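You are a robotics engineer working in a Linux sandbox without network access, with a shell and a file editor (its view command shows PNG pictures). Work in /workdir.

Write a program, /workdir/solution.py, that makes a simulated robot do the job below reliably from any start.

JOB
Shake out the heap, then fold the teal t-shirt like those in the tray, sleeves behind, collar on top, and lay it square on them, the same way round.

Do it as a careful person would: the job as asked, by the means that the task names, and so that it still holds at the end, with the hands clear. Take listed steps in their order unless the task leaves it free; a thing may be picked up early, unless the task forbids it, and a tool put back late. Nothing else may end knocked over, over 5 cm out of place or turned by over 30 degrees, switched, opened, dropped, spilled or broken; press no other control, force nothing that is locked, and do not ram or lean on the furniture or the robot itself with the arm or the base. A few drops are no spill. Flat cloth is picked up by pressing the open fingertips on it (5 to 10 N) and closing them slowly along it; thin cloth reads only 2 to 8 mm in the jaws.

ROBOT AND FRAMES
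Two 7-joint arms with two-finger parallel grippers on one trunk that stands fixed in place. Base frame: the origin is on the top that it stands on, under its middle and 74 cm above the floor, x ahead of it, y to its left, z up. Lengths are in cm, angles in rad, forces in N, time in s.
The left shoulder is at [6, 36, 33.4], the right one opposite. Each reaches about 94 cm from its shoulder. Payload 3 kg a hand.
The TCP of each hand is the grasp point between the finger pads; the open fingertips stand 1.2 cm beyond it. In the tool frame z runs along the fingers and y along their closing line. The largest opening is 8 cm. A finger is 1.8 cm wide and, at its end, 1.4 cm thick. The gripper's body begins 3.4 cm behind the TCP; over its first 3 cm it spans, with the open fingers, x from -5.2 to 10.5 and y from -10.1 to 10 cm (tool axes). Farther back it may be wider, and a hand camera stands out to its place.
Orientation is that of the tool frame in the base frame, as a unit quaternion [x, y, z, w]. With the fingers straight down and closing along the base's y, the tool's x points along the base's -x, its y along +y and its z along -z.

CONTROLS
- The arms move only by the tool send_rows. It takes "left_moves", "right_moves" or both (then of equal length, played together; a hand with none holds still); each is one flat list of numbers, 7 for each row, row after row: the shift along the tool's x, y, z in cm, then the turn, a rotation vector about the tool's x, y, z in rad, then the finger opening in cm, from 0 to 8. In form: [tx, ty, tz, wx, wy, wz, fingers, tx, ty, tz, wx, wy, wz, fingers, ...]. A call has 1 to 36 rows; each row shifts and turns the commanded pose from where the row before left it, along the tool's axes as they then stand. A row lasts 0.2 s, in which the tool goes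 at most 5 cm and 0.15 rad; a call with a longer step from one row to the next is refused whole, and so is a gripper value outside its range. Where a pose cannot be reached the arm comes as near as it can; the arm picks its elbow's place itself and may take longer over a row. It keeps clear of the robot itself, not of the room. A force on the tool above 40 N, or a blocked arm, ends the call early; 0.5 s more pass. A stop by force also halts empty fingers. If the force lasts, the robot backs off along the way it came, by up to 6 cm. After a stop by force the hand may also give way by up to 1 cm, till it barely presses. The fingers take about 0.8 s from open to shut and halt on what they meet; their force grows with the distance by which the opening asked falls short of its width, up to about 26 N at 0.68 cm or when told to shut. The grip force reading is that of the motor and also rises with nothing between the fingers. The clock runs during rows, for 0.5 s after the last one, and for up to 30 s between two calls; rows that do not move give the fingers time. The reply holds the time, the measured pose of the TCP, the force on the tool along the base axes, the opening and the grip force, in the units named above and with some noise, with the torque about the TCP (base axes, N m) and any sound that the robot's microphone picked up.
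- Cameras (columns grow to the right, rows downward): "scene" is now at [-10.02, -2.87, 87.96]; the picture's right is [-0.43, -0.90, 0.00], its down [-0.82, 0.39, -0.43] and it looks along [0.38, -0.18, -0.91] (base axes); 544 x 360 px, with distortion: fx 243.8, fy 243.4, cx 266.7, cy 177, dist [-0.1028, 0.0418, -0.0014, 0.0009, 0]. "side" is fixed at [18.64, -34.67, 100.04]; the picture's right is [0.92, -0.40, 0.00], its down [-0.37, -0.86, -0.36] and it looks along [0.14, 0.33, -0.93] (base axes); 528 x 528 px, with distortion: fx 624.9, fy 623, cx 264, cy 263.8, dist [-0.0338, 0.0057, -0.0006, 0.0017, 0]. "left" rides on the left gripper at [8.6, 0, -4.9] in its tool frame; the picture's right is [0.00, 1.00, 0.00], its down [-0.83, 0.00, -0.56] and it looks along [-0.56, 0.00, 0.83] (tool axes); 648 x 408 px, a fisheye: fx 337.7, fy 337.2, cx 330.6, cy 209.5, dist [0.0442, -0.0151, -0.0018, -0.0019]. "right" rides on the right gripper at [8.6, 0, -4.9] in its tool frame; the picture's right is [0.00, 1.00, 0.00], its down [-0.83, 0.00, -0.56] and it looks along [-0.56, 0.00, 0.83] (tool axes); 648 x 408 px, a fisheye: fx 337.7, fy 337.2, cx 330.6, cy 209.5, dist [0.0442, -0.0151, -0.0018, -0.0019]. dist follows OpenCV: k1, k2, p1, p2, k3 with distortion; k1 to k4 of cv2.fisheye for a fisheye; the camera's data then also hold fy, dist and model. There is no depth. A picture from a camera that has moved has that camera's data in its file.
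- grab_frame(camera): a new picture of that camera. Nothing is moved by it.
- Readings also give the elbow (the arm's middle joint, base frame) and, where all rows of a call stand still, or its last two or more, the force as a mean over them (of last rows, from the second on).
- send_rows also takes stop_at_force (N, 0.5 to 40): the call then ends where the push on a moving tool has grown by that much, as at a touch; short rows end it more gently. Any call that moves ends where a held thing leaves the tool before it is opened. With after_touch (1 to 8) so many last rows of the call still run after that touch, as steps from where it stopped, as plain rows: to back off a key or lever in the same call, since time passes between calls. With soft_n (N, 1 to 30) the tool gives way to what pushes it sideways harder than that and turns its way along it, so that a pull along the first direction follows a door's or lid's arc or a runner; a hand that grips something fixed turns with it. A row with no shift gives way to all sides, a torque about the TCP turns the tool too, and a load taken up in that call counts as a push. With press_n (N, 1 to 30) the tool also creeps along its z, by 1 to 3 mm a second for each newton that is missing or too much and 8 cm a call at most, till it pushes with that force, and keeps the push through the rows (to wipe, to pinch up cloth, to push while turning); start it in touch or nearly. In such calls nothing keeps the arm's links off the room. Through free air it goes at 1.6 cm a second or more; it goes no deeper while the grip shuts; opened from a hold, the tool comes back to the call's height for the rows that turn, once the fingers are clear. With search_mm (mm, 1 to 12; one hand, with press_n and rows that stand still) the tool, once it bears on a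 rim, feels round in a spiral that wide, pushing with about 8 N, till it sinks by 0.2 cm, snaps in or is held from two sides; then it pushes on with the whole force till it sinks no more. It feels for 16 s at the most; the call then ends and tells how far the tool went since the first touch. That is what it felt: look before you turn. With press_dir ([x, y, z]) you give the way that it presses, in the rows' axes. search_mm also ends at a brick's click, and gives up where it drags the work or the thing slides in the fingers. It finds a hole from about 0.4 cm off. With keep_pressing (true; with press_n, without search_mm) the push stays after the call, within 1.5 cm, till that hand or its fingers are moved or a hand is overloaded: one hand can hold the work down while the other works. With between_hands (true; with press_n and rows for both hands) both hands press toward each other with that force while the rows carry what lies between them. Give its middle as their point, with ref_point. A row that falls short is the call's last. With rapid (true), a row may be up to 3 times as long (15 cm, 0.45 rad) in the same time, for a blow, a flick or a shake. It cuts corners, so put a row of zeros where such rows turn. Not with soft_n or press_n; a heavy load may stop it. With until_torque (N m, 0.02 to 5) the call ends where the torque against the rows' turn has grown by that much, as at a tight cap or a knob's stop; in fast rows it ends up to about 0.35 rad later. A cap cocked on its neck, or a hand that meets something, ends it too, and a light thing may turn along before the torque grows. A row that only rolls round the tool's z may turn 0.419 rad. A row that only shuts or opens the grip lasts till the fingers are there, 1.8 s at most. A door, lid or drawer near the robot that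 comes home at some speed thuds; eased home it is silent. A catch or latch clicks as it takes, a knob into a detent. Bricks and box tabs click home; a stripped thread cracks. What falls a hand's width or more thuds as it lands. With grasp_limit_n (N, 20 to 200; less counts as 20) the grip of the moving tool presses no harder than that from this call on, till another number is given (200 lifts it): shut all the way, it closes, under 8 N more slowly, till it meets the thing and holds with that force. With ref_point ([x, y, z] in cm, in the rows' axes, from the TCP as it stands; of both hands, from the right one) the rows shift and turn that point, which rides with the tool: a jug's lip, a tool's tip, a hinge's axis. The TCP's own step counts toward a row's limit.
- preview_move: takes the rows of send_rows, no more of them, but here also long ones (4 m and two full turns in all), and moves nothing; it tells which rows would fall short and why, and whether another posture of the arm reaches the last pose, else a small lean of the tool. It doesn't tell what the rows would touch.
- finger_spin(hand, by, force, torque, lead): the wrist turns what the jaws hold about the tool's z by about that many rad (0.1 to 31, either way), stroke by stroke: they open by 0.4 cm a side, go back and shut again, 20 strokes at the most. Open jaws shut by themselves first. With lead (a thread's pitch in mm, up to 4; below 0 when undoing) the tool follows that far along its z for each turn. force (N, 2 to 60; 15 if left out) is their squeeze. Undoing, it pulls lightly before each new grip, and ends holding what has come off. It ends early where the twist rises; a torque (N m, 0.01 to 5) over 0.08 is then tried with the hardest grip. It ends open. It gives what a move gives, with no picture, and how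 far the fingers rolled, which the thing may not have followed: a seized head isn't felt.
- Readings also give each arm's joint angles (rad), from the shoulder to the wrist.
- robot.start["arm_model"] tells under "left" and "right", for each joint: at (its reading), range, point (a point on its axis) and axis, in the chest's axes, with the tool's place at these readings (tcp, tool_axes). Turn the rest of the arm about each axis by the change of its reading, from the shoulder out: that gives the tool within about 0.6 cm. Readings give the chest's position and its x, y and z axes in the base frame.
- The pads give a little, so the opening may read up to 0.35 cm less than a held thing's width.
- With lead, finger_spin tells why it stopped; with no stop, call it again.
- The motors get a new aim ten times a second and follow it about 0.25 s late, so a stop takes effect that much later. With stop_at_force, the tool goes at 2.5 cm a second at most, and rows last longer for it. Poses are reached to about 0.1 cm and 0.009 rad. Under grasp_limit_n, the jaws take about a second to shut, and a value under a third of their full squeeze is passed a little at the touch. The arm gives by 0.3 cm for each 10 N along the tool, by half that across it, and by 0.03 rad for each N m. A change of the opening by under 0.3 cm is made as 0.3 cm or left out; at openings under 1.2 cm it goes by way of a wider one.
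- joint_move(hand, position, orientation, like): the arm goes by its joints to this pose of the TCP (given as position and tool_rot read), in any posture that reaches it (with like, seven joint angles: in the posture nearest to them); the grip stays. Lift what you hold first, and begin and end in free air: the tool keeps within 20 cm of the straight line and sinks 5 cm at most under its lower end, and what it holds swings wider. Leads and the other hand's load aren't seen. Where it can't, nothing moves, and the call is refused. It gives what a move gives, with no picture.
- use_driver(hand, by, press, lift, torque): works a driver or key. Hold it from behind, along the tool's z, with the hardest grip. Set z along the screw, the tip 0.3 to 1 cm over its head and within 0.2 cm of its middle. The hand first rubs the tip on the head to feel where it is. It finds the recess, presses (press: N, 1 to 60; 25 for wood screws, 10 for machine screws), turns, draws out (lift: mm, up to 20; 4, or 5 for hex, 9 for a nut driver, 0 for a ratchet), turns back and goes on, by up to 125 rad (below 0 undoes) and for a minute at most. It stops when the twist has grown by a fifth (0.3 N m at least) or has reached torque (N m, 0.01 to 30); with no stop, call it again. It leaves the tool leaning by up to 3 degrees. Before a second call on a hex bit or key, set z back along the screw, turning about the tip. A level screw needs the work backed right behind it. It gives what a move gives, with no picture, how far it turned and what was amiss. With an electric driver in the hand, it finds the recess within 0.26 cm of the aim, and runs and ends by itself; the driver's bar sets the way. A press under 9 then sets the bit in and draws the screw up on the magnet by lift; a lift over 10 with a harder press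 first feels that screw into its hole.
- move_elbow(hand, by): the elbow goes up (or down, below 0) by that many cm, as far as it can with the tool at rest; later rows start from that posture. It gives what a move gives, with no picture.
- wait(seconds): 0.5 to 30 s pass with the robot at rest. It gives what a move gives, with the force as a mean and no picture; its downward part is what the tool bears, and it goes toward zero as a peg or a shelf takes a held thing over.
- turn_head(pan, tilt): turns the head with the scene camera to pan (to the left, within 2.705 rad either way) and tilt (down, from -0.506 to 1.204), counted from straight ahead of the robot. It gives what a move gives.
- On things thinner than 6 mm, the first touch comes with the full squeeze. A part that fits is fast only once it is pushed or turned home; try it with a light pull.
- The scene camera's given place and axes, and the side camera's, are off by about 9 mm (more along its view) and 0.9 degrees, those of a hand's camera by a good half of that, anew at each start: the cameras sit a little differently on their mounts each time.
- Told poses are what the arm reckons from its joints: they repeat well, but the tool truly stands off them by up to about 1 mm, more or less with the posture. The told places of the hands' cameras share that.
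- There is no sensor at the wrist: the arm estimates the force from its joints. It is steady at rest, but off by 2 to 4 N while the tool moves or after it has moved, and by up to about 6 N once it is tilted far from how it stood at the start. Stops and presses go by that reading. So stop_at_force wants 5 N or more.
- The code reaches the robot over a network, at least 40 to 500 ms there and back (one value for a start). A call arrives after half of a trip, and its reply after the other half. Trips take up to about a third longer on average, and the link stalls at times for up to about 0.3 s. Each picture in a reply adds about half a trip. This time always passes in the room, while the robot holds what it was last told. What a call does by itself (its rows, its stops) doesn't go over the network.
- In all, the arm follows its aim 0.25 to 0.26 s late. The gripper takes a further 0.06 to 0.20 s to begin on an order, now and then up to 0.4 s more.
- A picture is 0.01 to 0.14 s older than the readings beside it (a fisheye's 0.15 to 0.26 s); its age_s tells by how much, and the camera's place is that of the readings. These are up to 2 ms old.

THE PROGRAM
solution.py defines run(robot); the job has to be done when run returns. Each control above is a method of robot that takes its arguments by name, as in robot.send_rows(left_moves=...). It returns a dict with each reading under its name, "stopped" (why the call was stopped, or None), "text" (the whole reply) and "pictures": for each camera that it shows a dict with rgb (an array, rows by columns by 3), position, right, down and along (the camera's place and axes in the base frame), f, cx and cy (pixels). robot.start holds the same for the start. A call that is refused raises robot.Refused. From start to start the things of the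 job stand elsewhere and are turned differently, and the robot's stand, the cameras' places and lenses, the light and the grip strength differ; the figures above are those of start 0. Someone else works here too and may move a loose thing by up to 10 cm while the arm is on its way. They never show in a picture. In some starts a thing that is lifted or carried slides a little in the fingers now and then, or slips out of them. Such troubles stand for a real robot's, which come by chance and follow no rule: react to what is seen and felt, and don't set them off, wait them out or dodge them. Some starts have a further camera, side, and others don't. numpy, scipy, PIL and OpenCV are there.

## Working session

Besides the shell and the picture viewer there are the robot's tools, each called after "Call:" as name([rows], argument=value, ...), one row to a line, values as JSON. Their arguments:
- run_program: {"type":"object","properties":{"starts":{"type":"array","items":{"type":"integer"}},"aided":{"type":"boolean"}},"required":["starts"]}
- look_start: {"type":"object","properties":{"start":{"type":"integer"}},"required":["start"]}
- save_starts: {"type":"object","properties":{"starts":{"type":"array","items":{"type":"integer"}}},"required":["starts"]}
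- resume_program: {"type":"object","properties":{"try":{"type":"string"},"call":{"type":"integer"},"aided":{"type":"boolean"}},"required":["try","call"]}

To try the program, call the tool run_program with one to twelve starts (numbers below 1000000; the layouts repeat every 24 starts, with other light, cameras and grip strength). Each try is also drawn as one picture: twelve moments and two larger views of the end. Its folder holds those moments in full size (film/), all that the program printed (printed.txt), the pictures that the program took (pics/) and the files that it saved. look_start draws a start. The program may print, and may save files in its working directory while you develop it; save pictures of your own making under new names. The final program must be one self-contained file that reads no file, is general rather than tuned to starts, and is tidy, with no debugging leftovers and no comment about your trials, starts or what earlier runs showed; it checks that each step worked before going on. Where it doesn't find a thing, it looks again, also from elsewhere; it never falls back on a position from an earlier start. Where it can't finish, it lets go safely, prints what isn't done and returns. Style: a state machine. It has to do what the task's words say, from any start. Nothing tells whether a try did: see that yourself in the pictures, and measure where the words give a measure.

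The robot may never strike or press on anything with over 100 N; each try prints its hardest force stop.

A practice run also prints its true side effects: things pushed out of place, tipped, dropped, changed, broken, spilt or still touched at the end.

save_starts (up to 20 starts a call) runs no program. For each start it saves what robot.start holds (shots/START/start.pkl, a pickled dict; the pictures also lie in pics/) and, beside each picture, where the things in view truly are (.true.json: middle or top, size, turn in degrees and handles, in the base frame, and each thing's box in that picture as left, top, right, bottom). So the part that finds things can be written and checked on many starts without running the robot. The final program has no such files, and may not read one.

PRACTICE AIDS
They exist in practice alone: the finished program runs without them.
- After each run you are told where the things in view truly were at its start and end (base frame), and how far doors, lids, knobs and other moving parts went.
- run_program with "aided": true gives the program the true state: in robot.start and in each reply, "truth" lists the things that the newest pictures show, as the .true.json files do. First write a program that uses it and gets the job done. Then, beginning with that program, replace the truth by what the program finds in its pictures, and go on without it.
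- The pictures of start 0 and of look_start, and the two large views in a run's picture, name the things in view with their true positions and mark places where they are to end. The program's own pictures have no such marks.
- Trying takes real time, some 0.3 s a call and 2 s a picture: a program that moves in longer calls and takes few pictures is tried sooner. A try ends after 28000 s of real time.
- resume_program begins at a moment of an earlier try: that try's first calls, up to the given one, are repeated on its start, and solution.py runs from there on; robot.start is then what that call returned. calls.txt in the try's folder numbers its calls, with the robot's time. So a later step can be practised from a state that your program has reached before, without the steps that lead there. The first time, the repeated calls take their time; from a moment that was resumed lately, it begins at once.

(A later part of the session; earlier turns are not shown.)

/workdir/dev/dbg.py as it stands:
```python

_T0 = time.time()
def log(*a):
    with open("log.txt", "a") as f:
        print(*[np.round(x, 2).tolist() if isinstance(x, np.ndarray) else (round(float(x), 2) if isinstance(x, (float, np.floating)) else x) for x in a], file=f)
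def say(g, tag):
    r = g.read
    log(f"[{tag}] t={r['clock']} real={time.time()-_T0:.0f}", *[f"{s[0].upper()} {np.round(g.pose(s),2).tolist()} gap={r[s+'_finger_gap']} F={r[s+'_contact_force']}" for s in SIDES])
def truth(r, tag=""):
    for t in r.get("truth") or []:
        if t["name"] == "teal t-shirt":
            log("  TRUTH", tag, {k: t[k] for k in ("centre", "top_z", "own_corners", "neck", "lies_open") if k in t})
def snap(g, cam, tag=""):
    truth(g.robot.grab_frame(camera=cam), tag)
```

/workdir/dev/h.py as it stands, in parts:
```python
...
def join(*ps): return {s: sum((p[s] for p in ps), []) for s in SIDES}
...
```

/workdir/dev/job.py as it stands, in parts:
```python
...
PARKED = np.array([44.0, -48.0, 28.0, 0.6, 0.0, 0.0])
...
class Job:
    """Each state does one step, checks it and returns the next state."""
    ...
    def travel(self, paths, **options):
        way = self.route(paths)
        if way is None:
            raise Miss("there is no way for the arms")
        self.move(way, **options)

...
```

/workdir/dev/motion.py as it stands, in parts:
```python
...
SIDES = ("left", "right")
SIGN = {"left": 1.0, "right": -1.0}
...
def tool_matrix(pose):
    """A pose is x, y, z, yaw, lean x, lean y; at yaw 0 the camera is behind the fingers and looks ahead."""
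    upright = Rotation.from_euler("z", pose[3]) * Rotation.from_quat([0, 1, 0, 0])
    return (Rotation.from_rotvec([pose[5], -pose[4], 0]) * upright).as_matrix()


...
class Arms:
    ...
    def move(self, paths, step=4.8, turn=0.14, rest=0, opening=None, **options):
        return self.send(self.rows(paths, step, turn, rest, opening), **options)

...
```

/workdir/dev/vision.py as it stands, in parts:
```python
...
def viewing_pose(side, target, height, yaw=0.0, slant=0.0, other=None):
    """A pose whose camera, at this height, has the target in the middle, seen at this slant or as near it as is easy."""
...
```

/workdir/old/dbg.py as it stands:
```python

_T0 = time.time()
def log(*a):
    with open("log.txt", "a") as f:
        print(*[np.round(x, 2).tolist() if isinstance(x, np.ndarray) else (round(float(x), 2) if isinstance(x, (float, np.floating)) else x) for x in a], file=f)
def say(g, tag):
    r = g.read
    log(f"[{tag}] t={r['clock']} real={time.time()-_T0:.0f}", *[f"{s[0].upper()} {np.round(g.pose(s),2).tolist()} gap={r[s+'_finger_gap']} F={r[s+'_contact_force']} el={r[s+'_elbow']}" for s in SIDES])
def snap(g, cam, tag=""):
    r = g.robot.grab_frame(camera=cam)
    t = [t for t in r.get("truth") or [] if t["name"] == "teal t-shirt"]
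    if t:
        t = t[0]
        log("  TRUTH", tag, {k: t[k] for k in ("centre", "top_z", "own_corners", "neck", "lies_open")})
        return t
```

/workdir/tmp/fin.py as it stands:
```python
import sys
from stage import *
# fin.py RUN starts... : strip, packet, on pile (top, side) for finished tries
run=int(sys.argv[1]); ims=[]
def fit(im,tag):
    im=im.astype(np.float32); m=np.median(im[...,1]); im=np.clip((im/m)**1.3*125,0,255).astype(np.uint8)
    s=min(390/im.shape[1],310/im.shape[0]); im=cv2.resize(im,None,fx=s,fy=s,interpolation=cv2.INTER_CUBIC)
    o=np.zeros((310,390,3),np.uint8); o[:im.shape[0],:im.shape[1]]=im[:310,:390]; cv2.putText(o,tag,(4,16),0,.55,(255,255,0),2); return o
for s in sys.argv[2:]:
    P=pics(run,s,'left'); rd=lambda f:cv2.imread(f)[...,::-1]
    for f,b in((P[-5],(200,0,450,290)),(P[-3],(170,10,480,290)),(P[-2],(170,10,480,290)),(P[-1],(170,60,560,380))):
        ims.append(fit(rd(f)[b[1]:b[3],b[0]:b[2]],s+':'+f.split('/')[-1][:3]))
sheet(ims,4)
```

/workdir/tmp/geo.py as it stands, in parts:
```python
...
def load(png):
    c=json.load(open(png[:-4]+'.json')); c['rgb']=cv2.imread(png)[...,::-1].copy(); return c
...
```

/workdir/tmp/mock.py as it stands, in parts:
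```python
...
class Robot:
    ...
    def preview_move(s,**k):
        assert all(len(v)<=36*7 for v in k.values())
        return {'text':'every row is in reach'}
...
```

View /workdir/tmp/o.png

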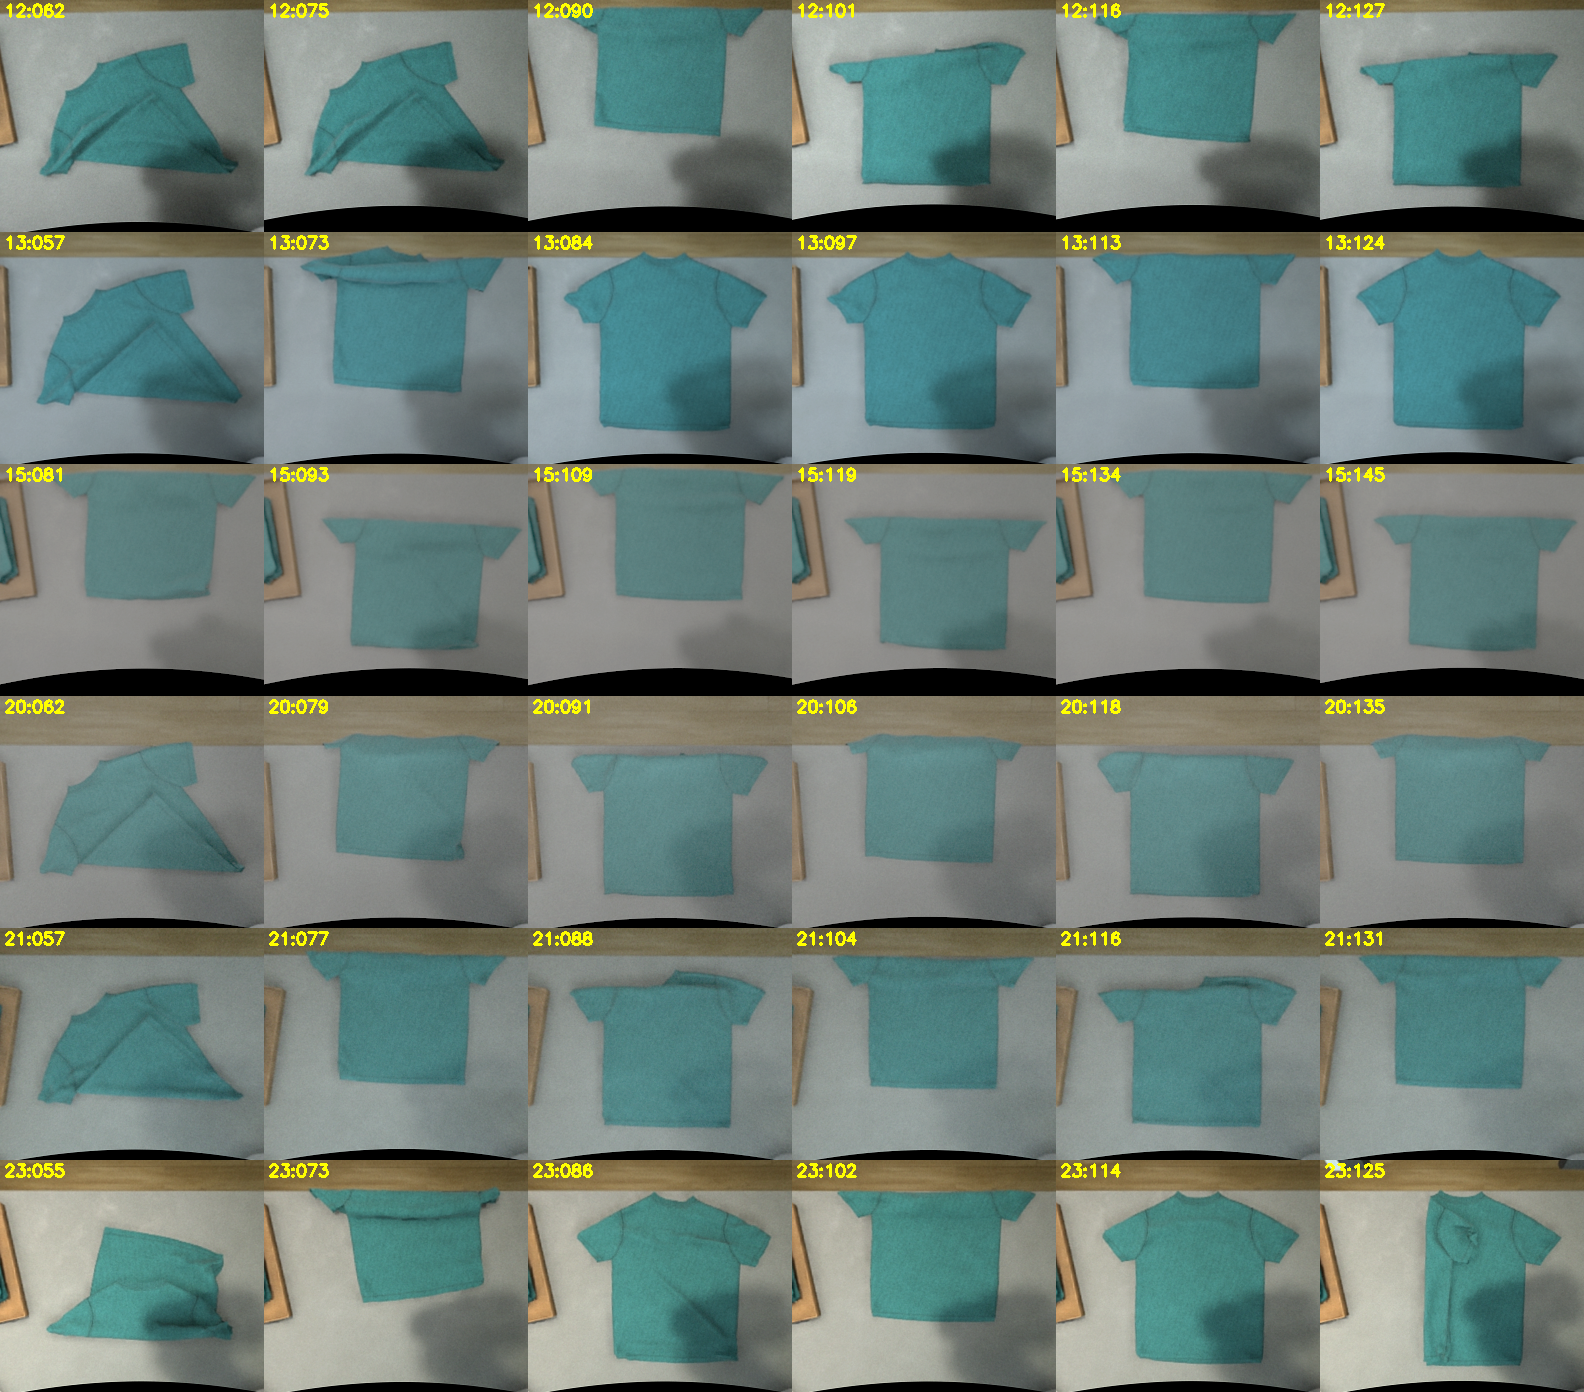

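```bash
cd /workdir && for s in 12 13 14 15 16 17 18 19 20 21 22 23; do echo "== $s"; python3 - <<EOF
import re
L=open('runs/028_start$s/log.txt').read().split('\n')
st='';n=0
for i,l in enumerate(L):
    if l.startswith('[STATE'): 
        if not l.startswith('[STATE inspect'): st=l.split()[1][:-1]
    if l.startswith('[laid'): laid=re.findall(r'[LR] \[([^,]+),',l)
    if l.startswith('inspect') and st in('lay_out','draw_flat') and n<4:
        t=eval(L[i-1].split('TRUTH')[1]); n+=1
        print(st, laid if st=='lay_out' else '', 'edge',l.split()[-1],'neck',t['neck'],'hem',[c[0] for c in t['own_corners'][:2]],'sl',t['own_corners'][2:],t['top_z'])
EOF
done
```

```text
== 12
lay_out ['65.03', '65.02'] edge 68.8 neck [63.3, -3.0, 0.2] hem [36.3, 39.3] sl [[66.5, 19.6, 0.7], [66.7, -28.3, 0.1]] 2.5
draw_flat  edge 67.6 neck [54.2, -2.4, 0.2] hem [24.4, 24.7] sl [[52.8, 19.3, 0.6], [57.8, -27.5, 0.9]] 2.8
lay_out ['64.9', '64.77'] edge 67.6 neck [61.3, -4.0, 0.2] hem [34.8, 38.1] sl [[64.8, 19.2, 1.0], [65.7, -29.3, 0.1]] 2.6
draw_flat  edge 67.6 neck [53.7, -3.1, 0.2] hem [23.9, 24.4] sl [[52.2, 19.2, 0.8], [56.6, -28.6, 0.5]] 2.9
== 13
lay_out ['60.89', '60.82'] edge 63.4 neck [63.7, -5.6, 0.2] hem [29.5, 31.8] sl [[60.2, 18.2, 0.9], [62.0, -28.5, 0.5]] 4.4
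draw_flat  edge 63.4 neck [62.5, -4.2, 0.2] hem [20.6, 21.7] sl [[53.4, 19.1, 0.8], [54.0, -28.8, 0.7]] 1.7
lay_out ['60.64', '60.77'] edge 64.2 neck [64.2, -4.3, -9.4] hem [30.8, 32.2] sl [[61.8, 18.9, 0.1], [63.7, -29.2, -0.4]] 2.1
draw_flat  edge 63.4 neck [63.0, -4.7, 0.2] hem [20.7, 22.0] sl [[54.1, 19.5, 0.1], [53.9, -29.4, 0.4]] 1.4
== 14
lay_out ['64.83', '64.96'] edge 67.8 neck [69.4, -8.3, -0.7] hem [37.0, 37.1] sl [[63.3, 15.0, 1.3], [67.9, -31.6, 0.1]] 4.2
draw_flat  edge 67.6 neck [66.0, -9.1, 0.2] hem [24.6, 25.0] sl [[55.9, 14.0, 0.7], [56.3, -33.7, 0.6]] 2.0
== 15
lay_out ['64.93', '65.0'] edge 68.6 neck [62.8, -6.8, 0.2] hem [38.0, 37.3] sl [[65.2, 15.9, 0.8], [66.7, -32.1, 0.1]] 3.3
draw_flat  edge 67.8 neck [51.7, -7.2, 0.2] hem [24.8, 24.8] sl [[55.5, 14.8, 0.6], [54.0, -32.7, 0.1]] 3.1
lay_out ['65.11', '64.92'] edge 69.2 neck [59.9, -7.2, 0.2] hem [36.4, 37.4] sl [[67.0, 16.4, 0.6], [66.2, -32.1, 0.1]] 2.5
draw_flat  edge 67.8 neck [48.0, -7.1, 0.2] hem [24.3, 25.3] sl [[56.0, 16.2, 0.9], [55.7, -32.0, 0.1]] 2.4
== 16
lay_out ['64.87', '64.91'] edge 67.8 neck [68.0, -7.1, 0.2] hem [36.2, 36.8] sl [[65.0, 16.7, 0.1], [66.8, -30.3, 0.2]] 4.6
draw_flat  edge 67.8 neck [66.1, -6.7, 0.2] hem [24.5, 24.5] sl [[57.3, 16.9, 0.7], [56.6, -31.2, 0.9]] 1.6
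== 17
lay_out ['64.82', '64.99'] edge 68.6 neck [69.6, -6.9, -2.1] hem [35.3, 37.0] sl [[64.6, 16.0, 1.3], [66.9, -30.5, 0.9]] 4.0
draw_flat  edge 68.4 neck [66.2, -7.5, 0.2] hem [23.7, 24.9] sl [[56.4, 16.0, 0.1], [56.3, -31.8, 1.0]] 1.8
== 18
lay_out ['64.84', '65.05'] edge 68.2 neck [69.5, -5.7, -1.7] hem [33.7, 36.5] sl [[64.7, 18.1, 1.2], [67.1, -28.7, 0.4]] 4.0
draw_flat  edge 67.8 neck [66.3, -5.4, 0.2] hem [23.9, 25.2] sl [[56.8, 18.3, 1.1], [57.0, -29.8, 0.5]] 1.7
== 19
lay_out ['64.87', '64.8'] edge 68.4 neck [69.4, -8.4, -1.8] hem [33.5, 36.8] sl [[64.7, 14.7, 0.9], [66.1, -31.7, 1.1]] 3.9
draw_flat  edge 68.2 neck [65.8, -7.1, 0.2] hem [24.1, 24.6] sl [[54.9, 15.8, 0.8], [56.7, -31.9, 1.0]] 2.4
== 20
lay_out ['58.84', '58.86'] edge 60.2 neck [55.1, -4.2, 0.2] hem [29.8, 31.2] sl [[58.6, 16.8, -5.7], [58.2, -28.8, -2.3]] 2.3
draw_flat  edge 57.8 neck [52.6, -3.8, 0.2] hem [20.5, 20.7] sl [[53.3, 18.2, 0.6], [54.5, -28.9, 0.6]] 2.9
lay_out ['58.89', '58.95'] edge 60.2 neck [56.4, -3.9, 0.2] hem [28.6, 30.2] sl [[59.3, 17.8, -5.1], [58.3, -28.2, -4.1]] 2.0
draw_flat  edge 57.8 neck [52.2, -3.5, 0.2] hem [20.3, 20.7] sl [[53.1, 18.6, 0.8], [54.4, -28.4, 0.7]] 2.7
== 21
lay_out ['60.38', '60.34'] edge 63.4 neck [59.3, -4.0, 0.2] hem [30.5, 32.0] sl [[62.0, 18.6, 0.7], [61.8, -29.5, 0.1]] 2.7
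draw_flat  edge 62.8 neck [55.1, -2.8, 0.5] hem [20.1, 20.7] sl [[54.0, 18.3, 0.2], [54.4, -28.5, 0.7]] 3.7
lay_out ['60.2', '60.2'] edge 62.8 neck [57.8, -4.1, 0.2] hem [29.8, 30.3] sl [[61.2, 18.6, 0.1], [61.3, -29.4, 0.1]] 2.7
draw_flat  edge 63.0 neck [53.4, -3.5, 0.3] hem [20.2, 20.9] sl [[53.0, 18.2, 0.1], [54.6, -29.2, 0.6]] 3.1
== 22
lay_out ['64.91', '65.02'] edge 68.6 neck [68.8, -6.5, -8.9] hem [36.6, 36.7] sl [[66.5, 16.8, 0.1], [67.9, -31.3, 0.1]] 2.6
draw_flat  edge 67.8 neck [66.4, -7.8, 0.2] hem [24.0, 24.8] sl [[58.1, 16.9, 0.8], [56.5, -32.2, 0.5]] 2.0
== 23
lay_out ['60.24', '60.2'] edge 63.0 neck [61.6, -3.6, 0.2] hem [40.3, 34.8] sl [[62.6, 18.4, 0.7], [59.9, -25.4, 1.1]] 3.8
draw_flat  edge 63.0 neck [60.3, -5.7, 0.3] hem [20.7, 21.0] sl [[51.3, 17.8, 1.0], [51.6, -28.0, 0.2]] 2.6
lay_out ['60.42', '60.41'] edge 63.0 neck [60.5, -4.5, 0.2] hem [30.1, 31.7] sl [[62.1, 18.5, 1.0], [62.0, -27.8, 1.1]] 3.7
draw_flat  edge 63.0 neck [61.1, -4.3, 0.2] hem [20.0, 20.7] sl [[51.6, 18.5, 0.9], [51.9, -27.7, 1.4]] 1.9
```

```bash
cd /workdir && grep -n -A12 "STATE fold_hem" runs/028_start19/log.txt | head -24 | cut -c1-520; echo; grep -h "no route" runs/028_start{16,22,23}/log.txt | cut -c1-600; echo; grep -B4 -A3 "SETBACK a pose" runs/028_start{13,23}/log.txt -h | cut -c1-420
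```

```text
52:[STATE fold_hem] t=161.0 real=1140 L [25.07, -13.76, 12.48, -0.02, 0.0, -0.0] gap=3.01 F=[-1.4, -0.1, 0.9] R [56.23, -7.39, 12.58, -0.03, 0.0, 0.0] gap=2.98 F=[-1.3, 0.9, 0.3]
53-route 1 [0, 0, 7, 0, 0]
54-  TRUTH  {'centre': [45.7, -8.5, 0.7], 'top_z': 3.4, 'own_corners': [[24.1, -13.5, 1.4], [23.9, -2.9, 1.7], [54.0, -10.3, 1.6], [57.5, -8.3, 2.4]], 'neck': [65.3, -7.0, 0.2], 'lies_open': 0.57}
55-measure [22.61, -8.3] -0.01 width 20.58 length 44.19 out 0.72
56-[pinched] t=174.6 real=1188 L [24.26, -0.14, 1.61, -1.58, 0.0, -0.15] gap=0.0 F=[-0.2, 0.0, 5.3] R [24.16, -16.45, 1.79, 1.56, 0.0, 0.15] gap=0.0 F=[-1.3, 1.0, 1.9]
57-SETBACK the pinch caught no cloth
58-elbow right -9.59 [20.81, -33.71, 62.39]
59:[STATE fold_hem] t=183.0 real=1273 L [24.23, -0.12, 11.53, -1.58, -0.0, -0.15] gap=4.0 F=[-0.8, 0.4, 0.6] R [26.9, -13.55, 11.74, 1.56, 0.0, 0.15] gap=4.0 F=[-0.6, 1.2, -1.2]
60-no route {'left': [48.42, -8.44, 48.17, 0.0, -0.4, -0.0], 'right': [44.0, -48.0, 28.0, 0.6, 0.0, 0.0]} right hand would fall short: row 2, 3, 4 (row 2: joint 6, 7 at its end (1 is at the shoulder); short by 7.8 cm and 0.175 rad; another posture of the arm reaches the last pose)
61-SETBACK there is no way for the arms
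62-SHORT None ['right hand out of reach, approached as far as the arm can: row 3 (row 3: joint 5, 6, 7 at its end (1 is at the shoulder); short by 2.9 cm and 0.0 rad)'] 
63-elbow right -6.98 [15.99, -36.41, 64.48]
64:[STATE fold_hem] t=187.6 real=1284 L [24.17, -0.07, 21.35, -1.58, 0.0, -0.15] gap=4.0 F=[-0.2, 0.4, -0.9] R [26.88, -13.51, 18.81, 1.56, 0.01, 0.16] gap=4.0 F=[-2.1, 1.2, -1.8]
65-no route {'left': [48.42, -8.44, 48.17, 0.0, -0.4, -0.0], 'right': [44.0, -48.0, 28.0, 0.6, 0.0, 0.0]} left hand would fall short: row 2, 3, 4 (row 2: the arm would meet the other arm; short by 4.1 cm and 0.192 rad; another posture of the arm reaches the last pose)
66-right hand would fall short: row 1, 2, 3, 4 (row 1: joint 5, 6, 7 at its end (1 is at the shoulder); short by 8.8 cm and 0.209 rad; another posture of the arm reaches the last pose)
67-SETBACK there is no way for the arms
68-elbow right -7.1 [15.99, -36.41, 64.48]
69:[STATE fold_hem] t=189.5 real=1293 L [24.17, -0.08, 21.35, -1.58, 0.0, -0.15] gap=4.0 F=[-0.1, 0.4, -0.9] R [26.88, -13.51, 18.81, 1.56, 0.01, 0.16] gap=4.0 F=[-2.2, 1.2, -1.8]
70-no route {'left': [48.42, -8.44, 48.17, 0.0, -0.4, -0.0], 'right': [44.0, -48.0, 28.0, 0.6, 0.0, 0.0]} left hand would fall short: row 2, 3, 4 (row 2: the arm would meet the other arm; short by 4.1 cm and 0.192 rad; another posture of the arm reaches the last pose)
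71-right hand would fall short: row 1, 2, 3, 4 (row 1: joint 5, 6, 7 at its end (1 is at the shoulder); short by 8.8 cm and 0.209 rad; another posture of the arm reaches the last pose)
72-SETBACK there is no way for the arms
73-elbow right -7.1 [15.99, -36.41, 64.48]
74-[STATE inspect] t=191.3 real=1301 L [24.17, -0.08, 21.35, -1.58, 0.0, -0.15] gap=4.0 F=[-0.2, 0.3, -1.0] R [26.88, -13.51, 18.81, 1.56, 0.01, 0.16] gap=4.0 F=[-2.1, 1.2, -1.8]
75-no route {'left': [46.42, -7.49, 52.68, 0.0, -0.32, -0.0], 'right': [44.0, -48.0, 28.0, 0.6, 0.0, 0.0]} left hand would fall short: row 2, 3, 4 (row 2: the arm would meet the other arm; short by 2.4 cm and 0.105 rad; another posture of the arm reaches the last pose)

no route {'left': [24.78, 1.02, 2.6, -1.61, -0.01, -0.15], 'right': [24.12, -14.88, 2.6, 1.53, 0.01, 0.15]} left hand would fall short: row 6 (row 6: the arm would meet the other arm; short by 2.1 cm and 0.0 rad; another posture of the arm reaches the last pose)
no route {'left': [25.25, 0.5, 2.6, -1.61, -0.01, -0.2], 'right': [24.69, -14.11, 2.6, 1.53, 0.01, 0.15]} left hand would fall short: row 6 (row 6: the arm would meet the other arm; short by 2.1 cm and 0.0 rad; another posture of the arm reaches the last pose)
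no route {'left': [20.08, 1.42, 2.6, -1.57, 0.0, -0.2], 'right': [20.12, -13.23, 2.6, 1.57, -0.0, 0.15]} left hand would fall short: row 6 (row 6: the arm would meet the other arm; short by 2.1 cm and 0.0 rad; another posture of the arm reaches the last pose)

  TRUTH  {'centre': [43.2, -7.2, 0.4], 'top_z': 2.3, 'own_corners': [[21.0, -20.9, 0.2], [21.3, 1.3, 1.0], [53.0, -7.9, 1.8], [53.9, -29.0, 0.5]], 'neck': [62.9, -4.1, 0.2], 'lies_open': 0.77}
half [0.34, -0.67] -1.44 0.56 11.38
side -1 [22.0, 32.85]
SHORT None ['left hand out of reach, approached as far as the arm can: row 5 (row 5: the arm would meet the other arm; short by 4.4 cm and 0.035 rad)'] 
SETBACK a pose was out of reach
[STATE inspect] t=211.7 real=1503 L [32.15, -15.26, 38.48, -0.01, -0.16, 0.0] gap=3.51 F=[1.1, 1.5, 0.3] R [48.41, -38.04, 21.09, 0.28, -0.0, -0.0] gap=3.54 F=[-1.7, -0.7, -0.4]
  TRUTH  {'centre': [43.2, -7.2, 0.4], 'top_z': 2.3, 'own_corners': [[21.0, -20.9, 0.2], [21.3, 1.3, 1.0], [53.0, -7.9, 1.8], [53.9, -29.0, 0.5]], 'neck': [62.9, -4.1, 0.2], 'lies_open': 0.77}
inspect area 1196.84 cut False hem [61.66, -12.6] 167.73 1.02 neck 0.86 41.51 0.68 motif 0.0 edge 63.4
--
  TRUTH  {'centre': [41.5, -5.6, 0.7], 'top_z': 2.8, 'own_corners': [[19.4, -9.6, 1.1], [20.2, -1.4, 1.8], [51.2, -7.9, 0.9], [51.5, -2.8, 1.4]], 'neck': [61.1, -5.0, 0.2], 'lies_open': 0.53}
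measure [18.6, -5.87] 0.0 width 18.64 length 43.76 out 0.25
[pinched] t=205.4 real=1644 L [20.27, 1.03, 1.74, -1.56, 0.0, -0.2] gap=0.63 F=[0.7, 4.3, 6.2] R [20.73, -13.06, 1.69, 1.57, 0.01, 0.14] gap=0.84 F=[-1.5, -0.9, 7.0]
SHORT None ['left hand out of reach, approached as far as the arm can: row 15 (row 15: the arm would meet the other arm; short by 0.5 cm and 0.017 rad)'] 
SETBACK a pose was out of reach
[STATE inspect] t=217.0 real=1749 L [31.86, 3.21, 15.02, -1.57, -0.0, -0.2] gap=3.99 F=[1.2, 1.5, -0.4] R [31.9, -11.31, 14.86, 1.57, 0.0, 0.2] gap=3.99 F=[-1.3, 1.6, -0.1]
elbow right -6.66 [1.0, -38.5, 65.6]
  TRUTH  {'centre': [47.9, -4.7, 1.7], 'top_z': 6.7, 'own_corners': [[28.6, -8.5, 1.5], [28.7, 0.0, 1.5], [57.2, -7.1, 2.7], [61.5, -5.9, 1.0]], 'neck': [60.8, -5.3, 0.2], 'lies_open': 0.4}
```

```bash
cd /workdir/tmp && python3 fin.py 28 14 16 17 18 22; python3 - <<'EOF'
import pickle
s=pickle.load(open('/workdir/shots/3/start.pkl','rb'))
for side in('left','right'):
    m=s['arm_model'][side]
    print(side, m if not isinstance(m,dict) else {k:v for k,v in m.items()})
EOF
```

```text
left {'at': [0.62256, 0.27995, 0.07313, 1.86611, -0.02478, 0.99588, 0.70459], 'range': [[-2.86234, 2.86234], [-1.72788, 1.72788], [-2.86234, 2.86234], [0.10472, 3.03687], [-2.86234, 2.86234], [-0.57596, 3.12414], [-3.64774, 2.07694]], 'point': [[6.0, 36.0, 0.0], [6.0, 36.0, 0.0], [13.09, 30.91, 30.37], [19.17, 25.81, 28.1], [47.24, 2.14, 14.16], [47.24, 2.14, 14.16], [53.94, -3.57, 3.46]], 'axis': [[0.0, 0.0, -1.0], [0.5831, 0.8124, 0.0], [-0.2245, 0.1611, -0.9611], [0.6386, 0.7692, -0.0202], [-0.6388, 0.5447, 0.5434], [0.6491, 0.7607, 0.0006], [-0.0008, -0.0001, 1.0]], 'slides': [False, False, False, False, False, False, False], 'tcp': [53.95, -3.57, -6.54], 'tool_axes': [[-1.0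, 0.0017, -0.0008], [0.0017, 1.0, 0.0001], [0.0008, 0.0001, -1.0]]}
right {'at': [-0.29182, -0.57474, -0.02705, 2.56249, -0.01606, 1.15296, -0.30823], 'range': [[-2.86234, 2.86234], [-1.72788, 1.72788], [-2.86234, 2.86234], [0.10472, 3.03687], [-2.86234, 2.86234], [-0.57596, 3.12414], [-3.64774, 2.07694]], 'point': [[6.0, -36.0, 0.0], [6.0, -36.0, 0.0], [-10.45, -31.06, 26.53], [-3.89, -33.26, 31.01], [32.71, -45.05, 23.0], [32.71, -45.05, 23.0], [41.11, -47.72, 12.3]], 'axis': [[0.0, 0.0, 1.0], [0.2878, 0.9577, 0.0], [-0.5206, 0.1564, 0.8394], [0.3095, 0.9508, 0.0147], [0.8712, -0.2773, -0.4051], [0.3033, 0.9529, 0.0], [0.0008, -0.0002, -1.0]], 'slides': [False, False, False, False, False, False, False], 'tcp': [41.11, -47.72, 2.3], 'tool_axes': [[-1.0, 0.0, -0.0008], [0.0, 1.0, -0.0002], [0.0008, -0.0002, -1.0]]}
```

View /workdir/tmp/o.png

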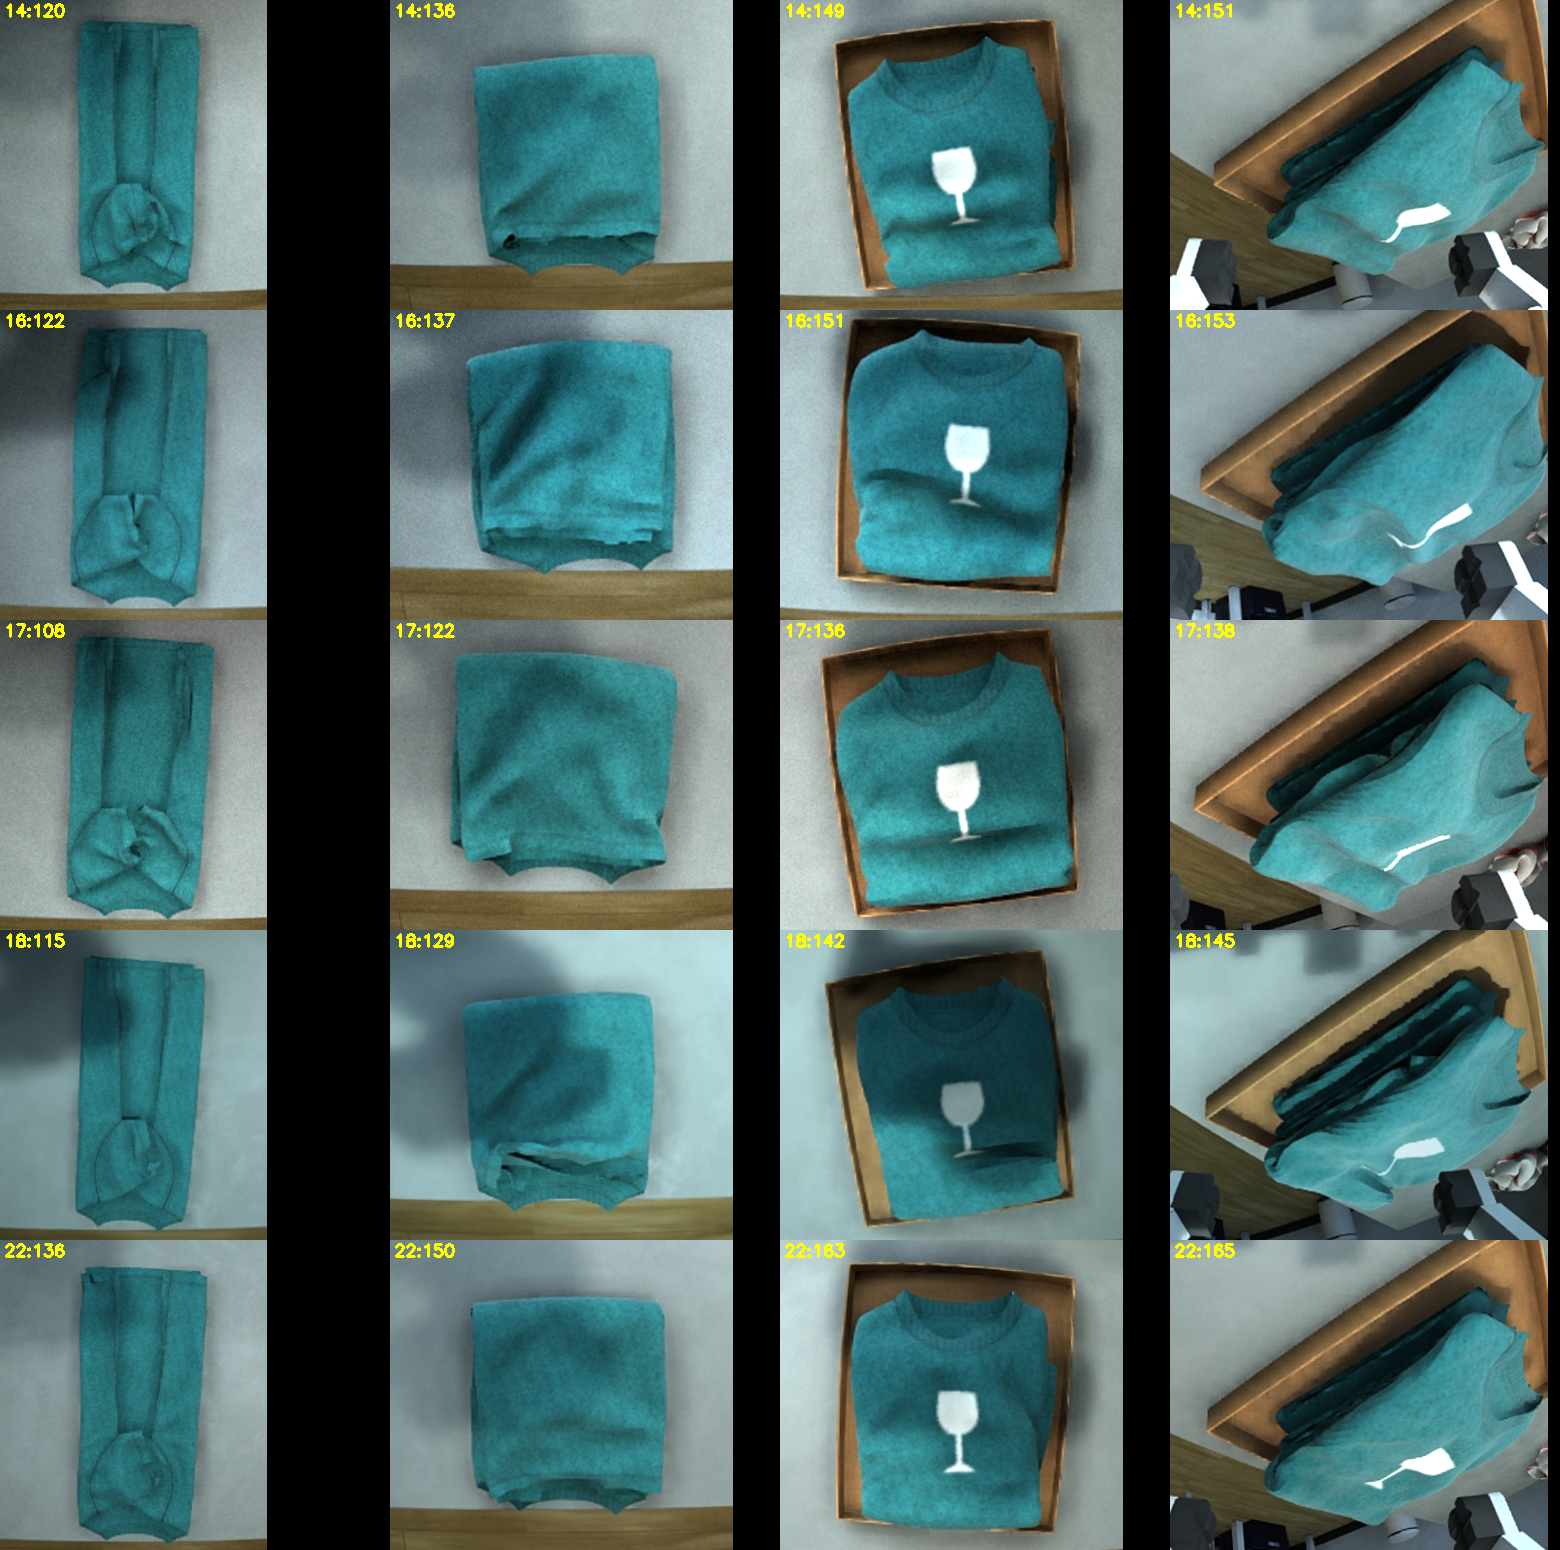

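View /workdir/runs/028_start19/film.png

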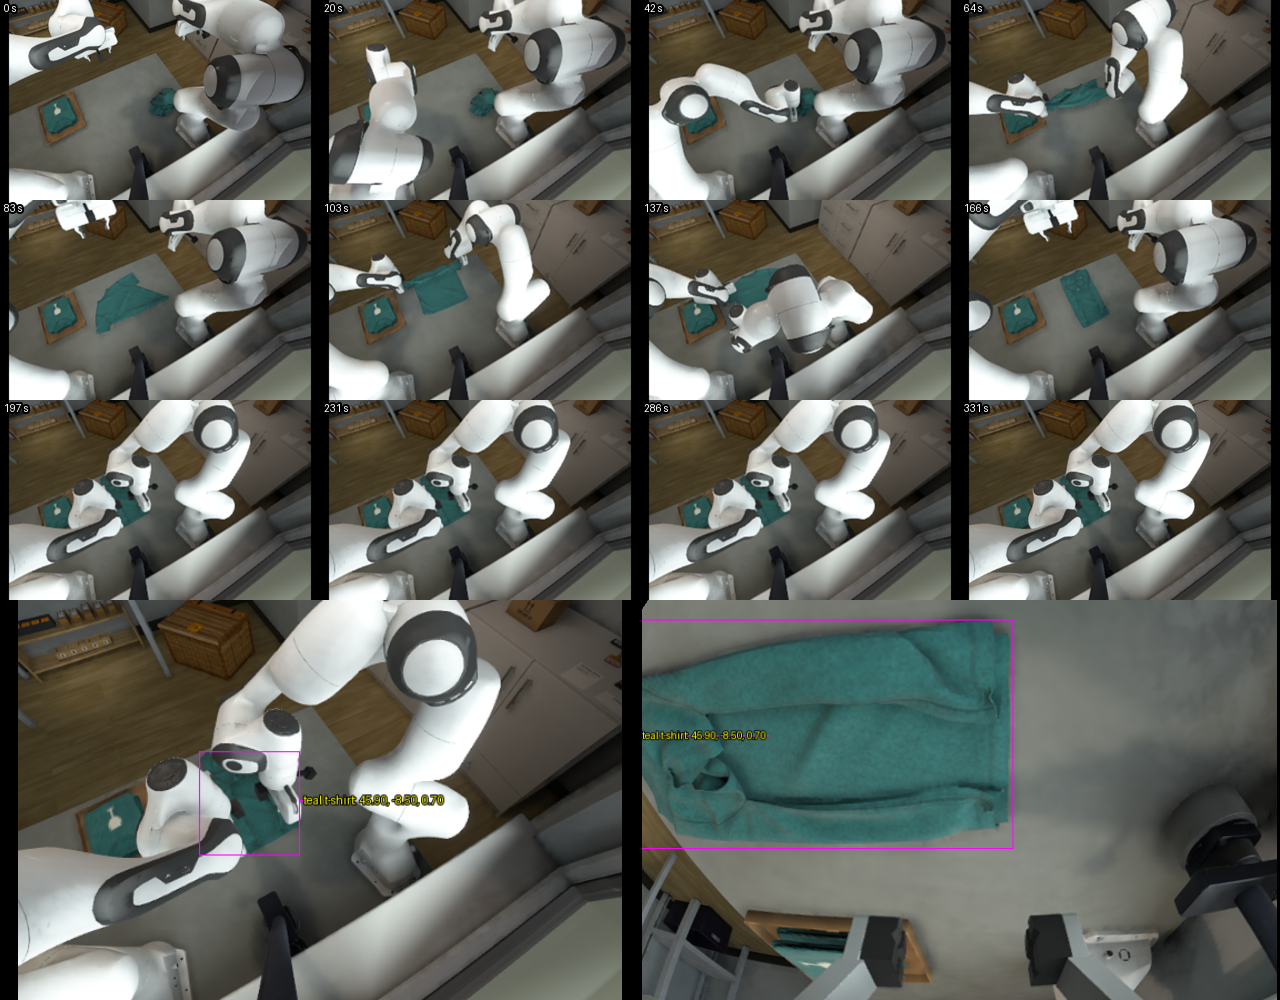

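```bash
cd /workdir && for s in 14 16 17 18 22; do grep -A14 "STATE stack" runs/028_start$s/log.txt | grep -E "TRUTH|pile|check " | cut -c1-260; echo; done; cat > ex/c1.py <<'EOF'
def run(robot):
    job = Job(robot); A = job.arms; lane = -5
    job.travel({"left": [viewing_pose("left", [43, lane], 56)], "right": [PARKED]})
    def bar(x, z, half, splay, lx=0):
        return {s: [np.array([x, lane + SIGN[s] * half, z, -SIGN[s] * np.pi / 2, lx, -SIGN[s] * splay])] for s in SIDES}
    for x, z in ((45, 14), (32, 14), (25, 14), (25, 4), (21, 4), (18.5, 4), (21, 12)):
        ok = A.move(bar(x, z, 11, 0.15), opening=4.5)
        log("at", x, z, ok, A.read["left_joint angles"], A.read["right_joint angles"], A.read["left_elbow"], A.read["right_elbow"])
        for splay in (0.1, 0.2, 0.3, 0.4):
            out = []
            for half in (8, 7.25, 6.5, 5.5):
                p = {s: bar(x, z, 11, splay)[s] + bar(x, z, half, splay)[s] for s in SIDES}
                rows = A.rows(p, 2.0, 0.14)
                t = robot.preview_move(**{s + "_moves": np.ravel(r).tolist() for s, r in rows.items()})["text"]
                if "every row is in reach" not in t:
                    out.append(f"{half}: " + " ".join(t.split("\n"))[:170]); break
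            log("  splay", splay, out)
    A.move(bar(40, 20, 14, 0))
    r = robot.joint_move(hand="right", position=PARKED[:3].tolist(), orientation=Rotation.from_matrix(tool_matrix(PARKED)).as_quat().tolist(), like=robot.start["right_joint angles"])
    log(r["text"])
EOF
cat dev/motion.py dev/vision.py dev/job.py dev/dbg.py ex/c1.py > solution.py
```

```text
  TRUTH  {'centre': [55.6, -10.1, 1.2], 'top_z': 3.6, 'own_corners': [[65.1, -13.2, 0.7], [63.5, -7.0, 1.7], [57.5, -12.6, 0.6], [59.3, -7.2, 1.9]], 'neck': [67.6, -9.4, 0.2], 'lies_open': 0.28}
pile [51.23, 33.89] 7.12 [17.79, 21.8] 374.44 [2.79, 0.27]
  TRUTH  {'centre': [55.6, -10.1, 1.2], 'top_z': 3.6, 'own_corners': [[65.1, -13.2, 0.7], [63.5, -7.0, 1.7], [57.5, -12.6, 0.6], [59.3, -7.2, 1.9]], 'neck': [67.6, -9.4, 0.2], 'lies_open': 0.28}
  TRUTH  {'centre': [53.3, 33.7, 5.9], 'top_z': 8.1, 'own_corners': [[47.1, 27.7, 5.1], [46.3, 37.5, 5.5], [50.8, 30.4, 7.2], [49.1, 35.1, 5.3]], 'neck': [40.7, 31.6, 4.7], 'lies_open': 0.31}
check [-10.66, -12.11] [9.63, 12.51] 430.84 20.16 [-0.82, 1.51] [-0.08, 2.8] [17.79, 21.8]

  TRUTH  {'centre': [54.7, -8.1, 1.2], 'top_z': 4.2, 'own_corners': [[62.8, -10.3, 0.7], [63.7, -3.6, 1.6], [56.4, -10.0, 1.5], [58.6, -6.0, 1.6]], 'neck': [66.4, -5.7, 0.2], 'lies_open': 0.3}
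pile [49.92, 34.95] -2.17 [18.03, 22.12] 385.04 [2.91, -0.21]
  TRUTH  {'centre': [54.7, -8.1, 1.2], 'top_z': 4.2, 'own_corners': [[62.8, -10.3, 0.7], [63.7, -3.6, 1.6], [56.4, -10.0, 1.5], [58.6, -6.0, 1.6]], 'neck': [66.4, -5.7, 0.2], 'lies_open': 0.3}
  TRUTH  {'centre': [50.9, 34.7, 5.9], 'top_z': 8.4, 'own_corners': [[45.7, 29.3, 6.0], [44.1, 40.6, 5.6], [46.9, 32.4, 6.4], [46.4, 35.0, 5.0]], 'neck': [37.9, 36.6, 3.9], 'lies_open': 0.32}
check [-10.96, -12.84] [10.5, 11.96] 471.0 19.76 [0.72, -0.58] [-0.1, 2.92] [18.03, 22.12]

  TRUTH  {'centre': [53.8, -8.9, 1.2], 'top_z': 4.0, 'own_corners': [[64.0, -14.9, 0.6], [64.0, -2.6, 0.8], [53.6, -10.7, 1.1], [56.9, -8.3, 2.1]], 'neck': [65.0, -8.9, 0.2], 'lies_open': 0.31}
pile [46.95, 35.82] 8.14 [18.22, 22.39] 393.4 [2.85, 0.33]
  TRUTH  {'centre': [53.8, -8.9, 1.2], 'top_z': 4.0, 'own_corners': [[64.0, -14.9, 0.6], [64.0, -2.6, 0.8], [53.6, -10.7, 1.1], [56.9, -8.3, 2.1]], 'neck': [65.0, -8.9, 0.2], 'lies_open': 0.31}
  TRUTH  {'centre': [48.8, 36.1, 5.9], 'top_z': 8.6, 'own_corners': [[43.1, 28.1, 5.7], [40.3, 42.9, 5.4], [47.5, 33.7, 6.7], [46.3, 35.9, 5.4]], 'neck': [36.9, 35.1, 4.7], 'lies_open': 0.31}
check [-11.18, -11.33] [10.92, 12.26] 468.0 20.0 [0.15, 1.32] [-0.08, 2.86] [18.22, 22.39]

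  TRUTH  {'centre': [55.9, -6.6, 1.2], 'top_z': 5.1, 'own_corners': [[66.5, -11.0, 0.8], [64.6, -2.2, 1.8], [59.0, -9.0, 0.7], [58.6, -4.0, 2.2]], 'neck': [67.5, -6.5, 0.2], 'lies_open': 0.29}
pile [49.15, 39.57] 9.51 [17.7, 21.75] 371.44 [2.88, 0.37]
  TRUTH  {'centre': [55.9, -6.6, 1.2], 'top_z': 5.1, 'own_corners': [[66.5, -11.0, 0.8], [64.6, -2.2, 1.8], [59.0, -9.0, 0.7], [58.6, -4.0, 2.2]], 'neck': [67.5, -6.5, 0.2], 'lies_open': 0.29}
  TRUTH  {'centre': [51.2, 40.3, 5.9], 'top_z': 8.1, 'own_corners': [[44.0, 32.4, 5.3], [44.1, 45.4, 5.5], [47.6, 37.4, 6.8], [46.7, 41.9, 5.1]], 'neck': [38.8, 39.1, 4.7], 'lies_open': 0.29}
check [-9.06, -11.56] [10.45, 12.46] 418.24 19.8 [0.45, 1.65] [-0.11, 2.9] [17.7, 21.75]

  TRUTH  {'centre': [55.4, -8.4, 1.2], 'top_z': 3.6, 'own_corners': [[66.3, -12.2, 0.7], [65.6, -4.1, 0.7], [56.8, -12.0, 1.3], [58.0, -5.0, 1.1]], 'neck': [66.6, -8.2, 0.2], 'lies_open': 0.28}
pile [49.84, 35.22] -2.36 [17.77, 21.8] 372.84 [2.78, -0.18]
  TRUTH  {'centre': [55.4, -8.4, 1.2], 'top_z': 3.6, 'own_corners': [[66.3, -12.2, 0.7], [65.6, -4.1, 0.7], [56.8, -12.0, 1.3], [58.0, -5.0, 1.1]], 'neck': [66.6, -8.2, 0.2], 'lies_open': 0.28}
  TRUTH  {'centre': [51.8, 34.6, 5.8], 'top_z': 8.1, 'own_corners': [[43.4, 30.1, 5.5], [44.3, 39.7, 5.0], [48.6, 30.6, 6.0], [47.5, 37.6, 5.4]], 'neck': [39.5, 35.4, 4.7], 'lies_open': 0.29}
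check [-10.39, -11.15] [9.49, 12.45] 415.08 19.8 [0.18, 1.74] [-0.07, 2.79] [17.77, 21.8]
```

Call:
run_program(starts=[14], aided=true)

```text
start 14: the program ran to its end; ended at 82 s after 111 calls; force stops 0; side effects: pressed on window with the arm or base; picture: runs/029_start14/film.png
truly, at the start (base frame, cm): teal t-shirt middle [32.4, -32.2, 3.2], its own corners (two of the hem, then the upper outer ends) [[40.0, -29.8, 0.1], [33.2, -32.4, 0.1], [25.3, -23.8, 0.1], [39.6, -38.3, 0.1]], the middle of its top edge [23.7, -32.0, 0.5], 21% lying open
truly, at the end (base frame, cm): teal t-shirt middle [32.4, -32.2, 3.2], its own corners (two of the hem, then the upper outer ends) [[40.0, -29.8, 0.1], [33.2, -32.4, 0.1], [25.3, -23.8, 0.1], [39.6, -38.3, 0.1]], the middle of its top edge [23.7, -32.0, 0.5], 21% lying open; folded teal t-shirt middle [49.9, 33.0, 1.4], turned 94.0 degrees; folded teal t-shirt middle [51.1, 33.9, 3.5], turned 96.0 degrees; t-shirt tray middle [50.6, 33.4, 1.2], turned 95.0 degrees
```

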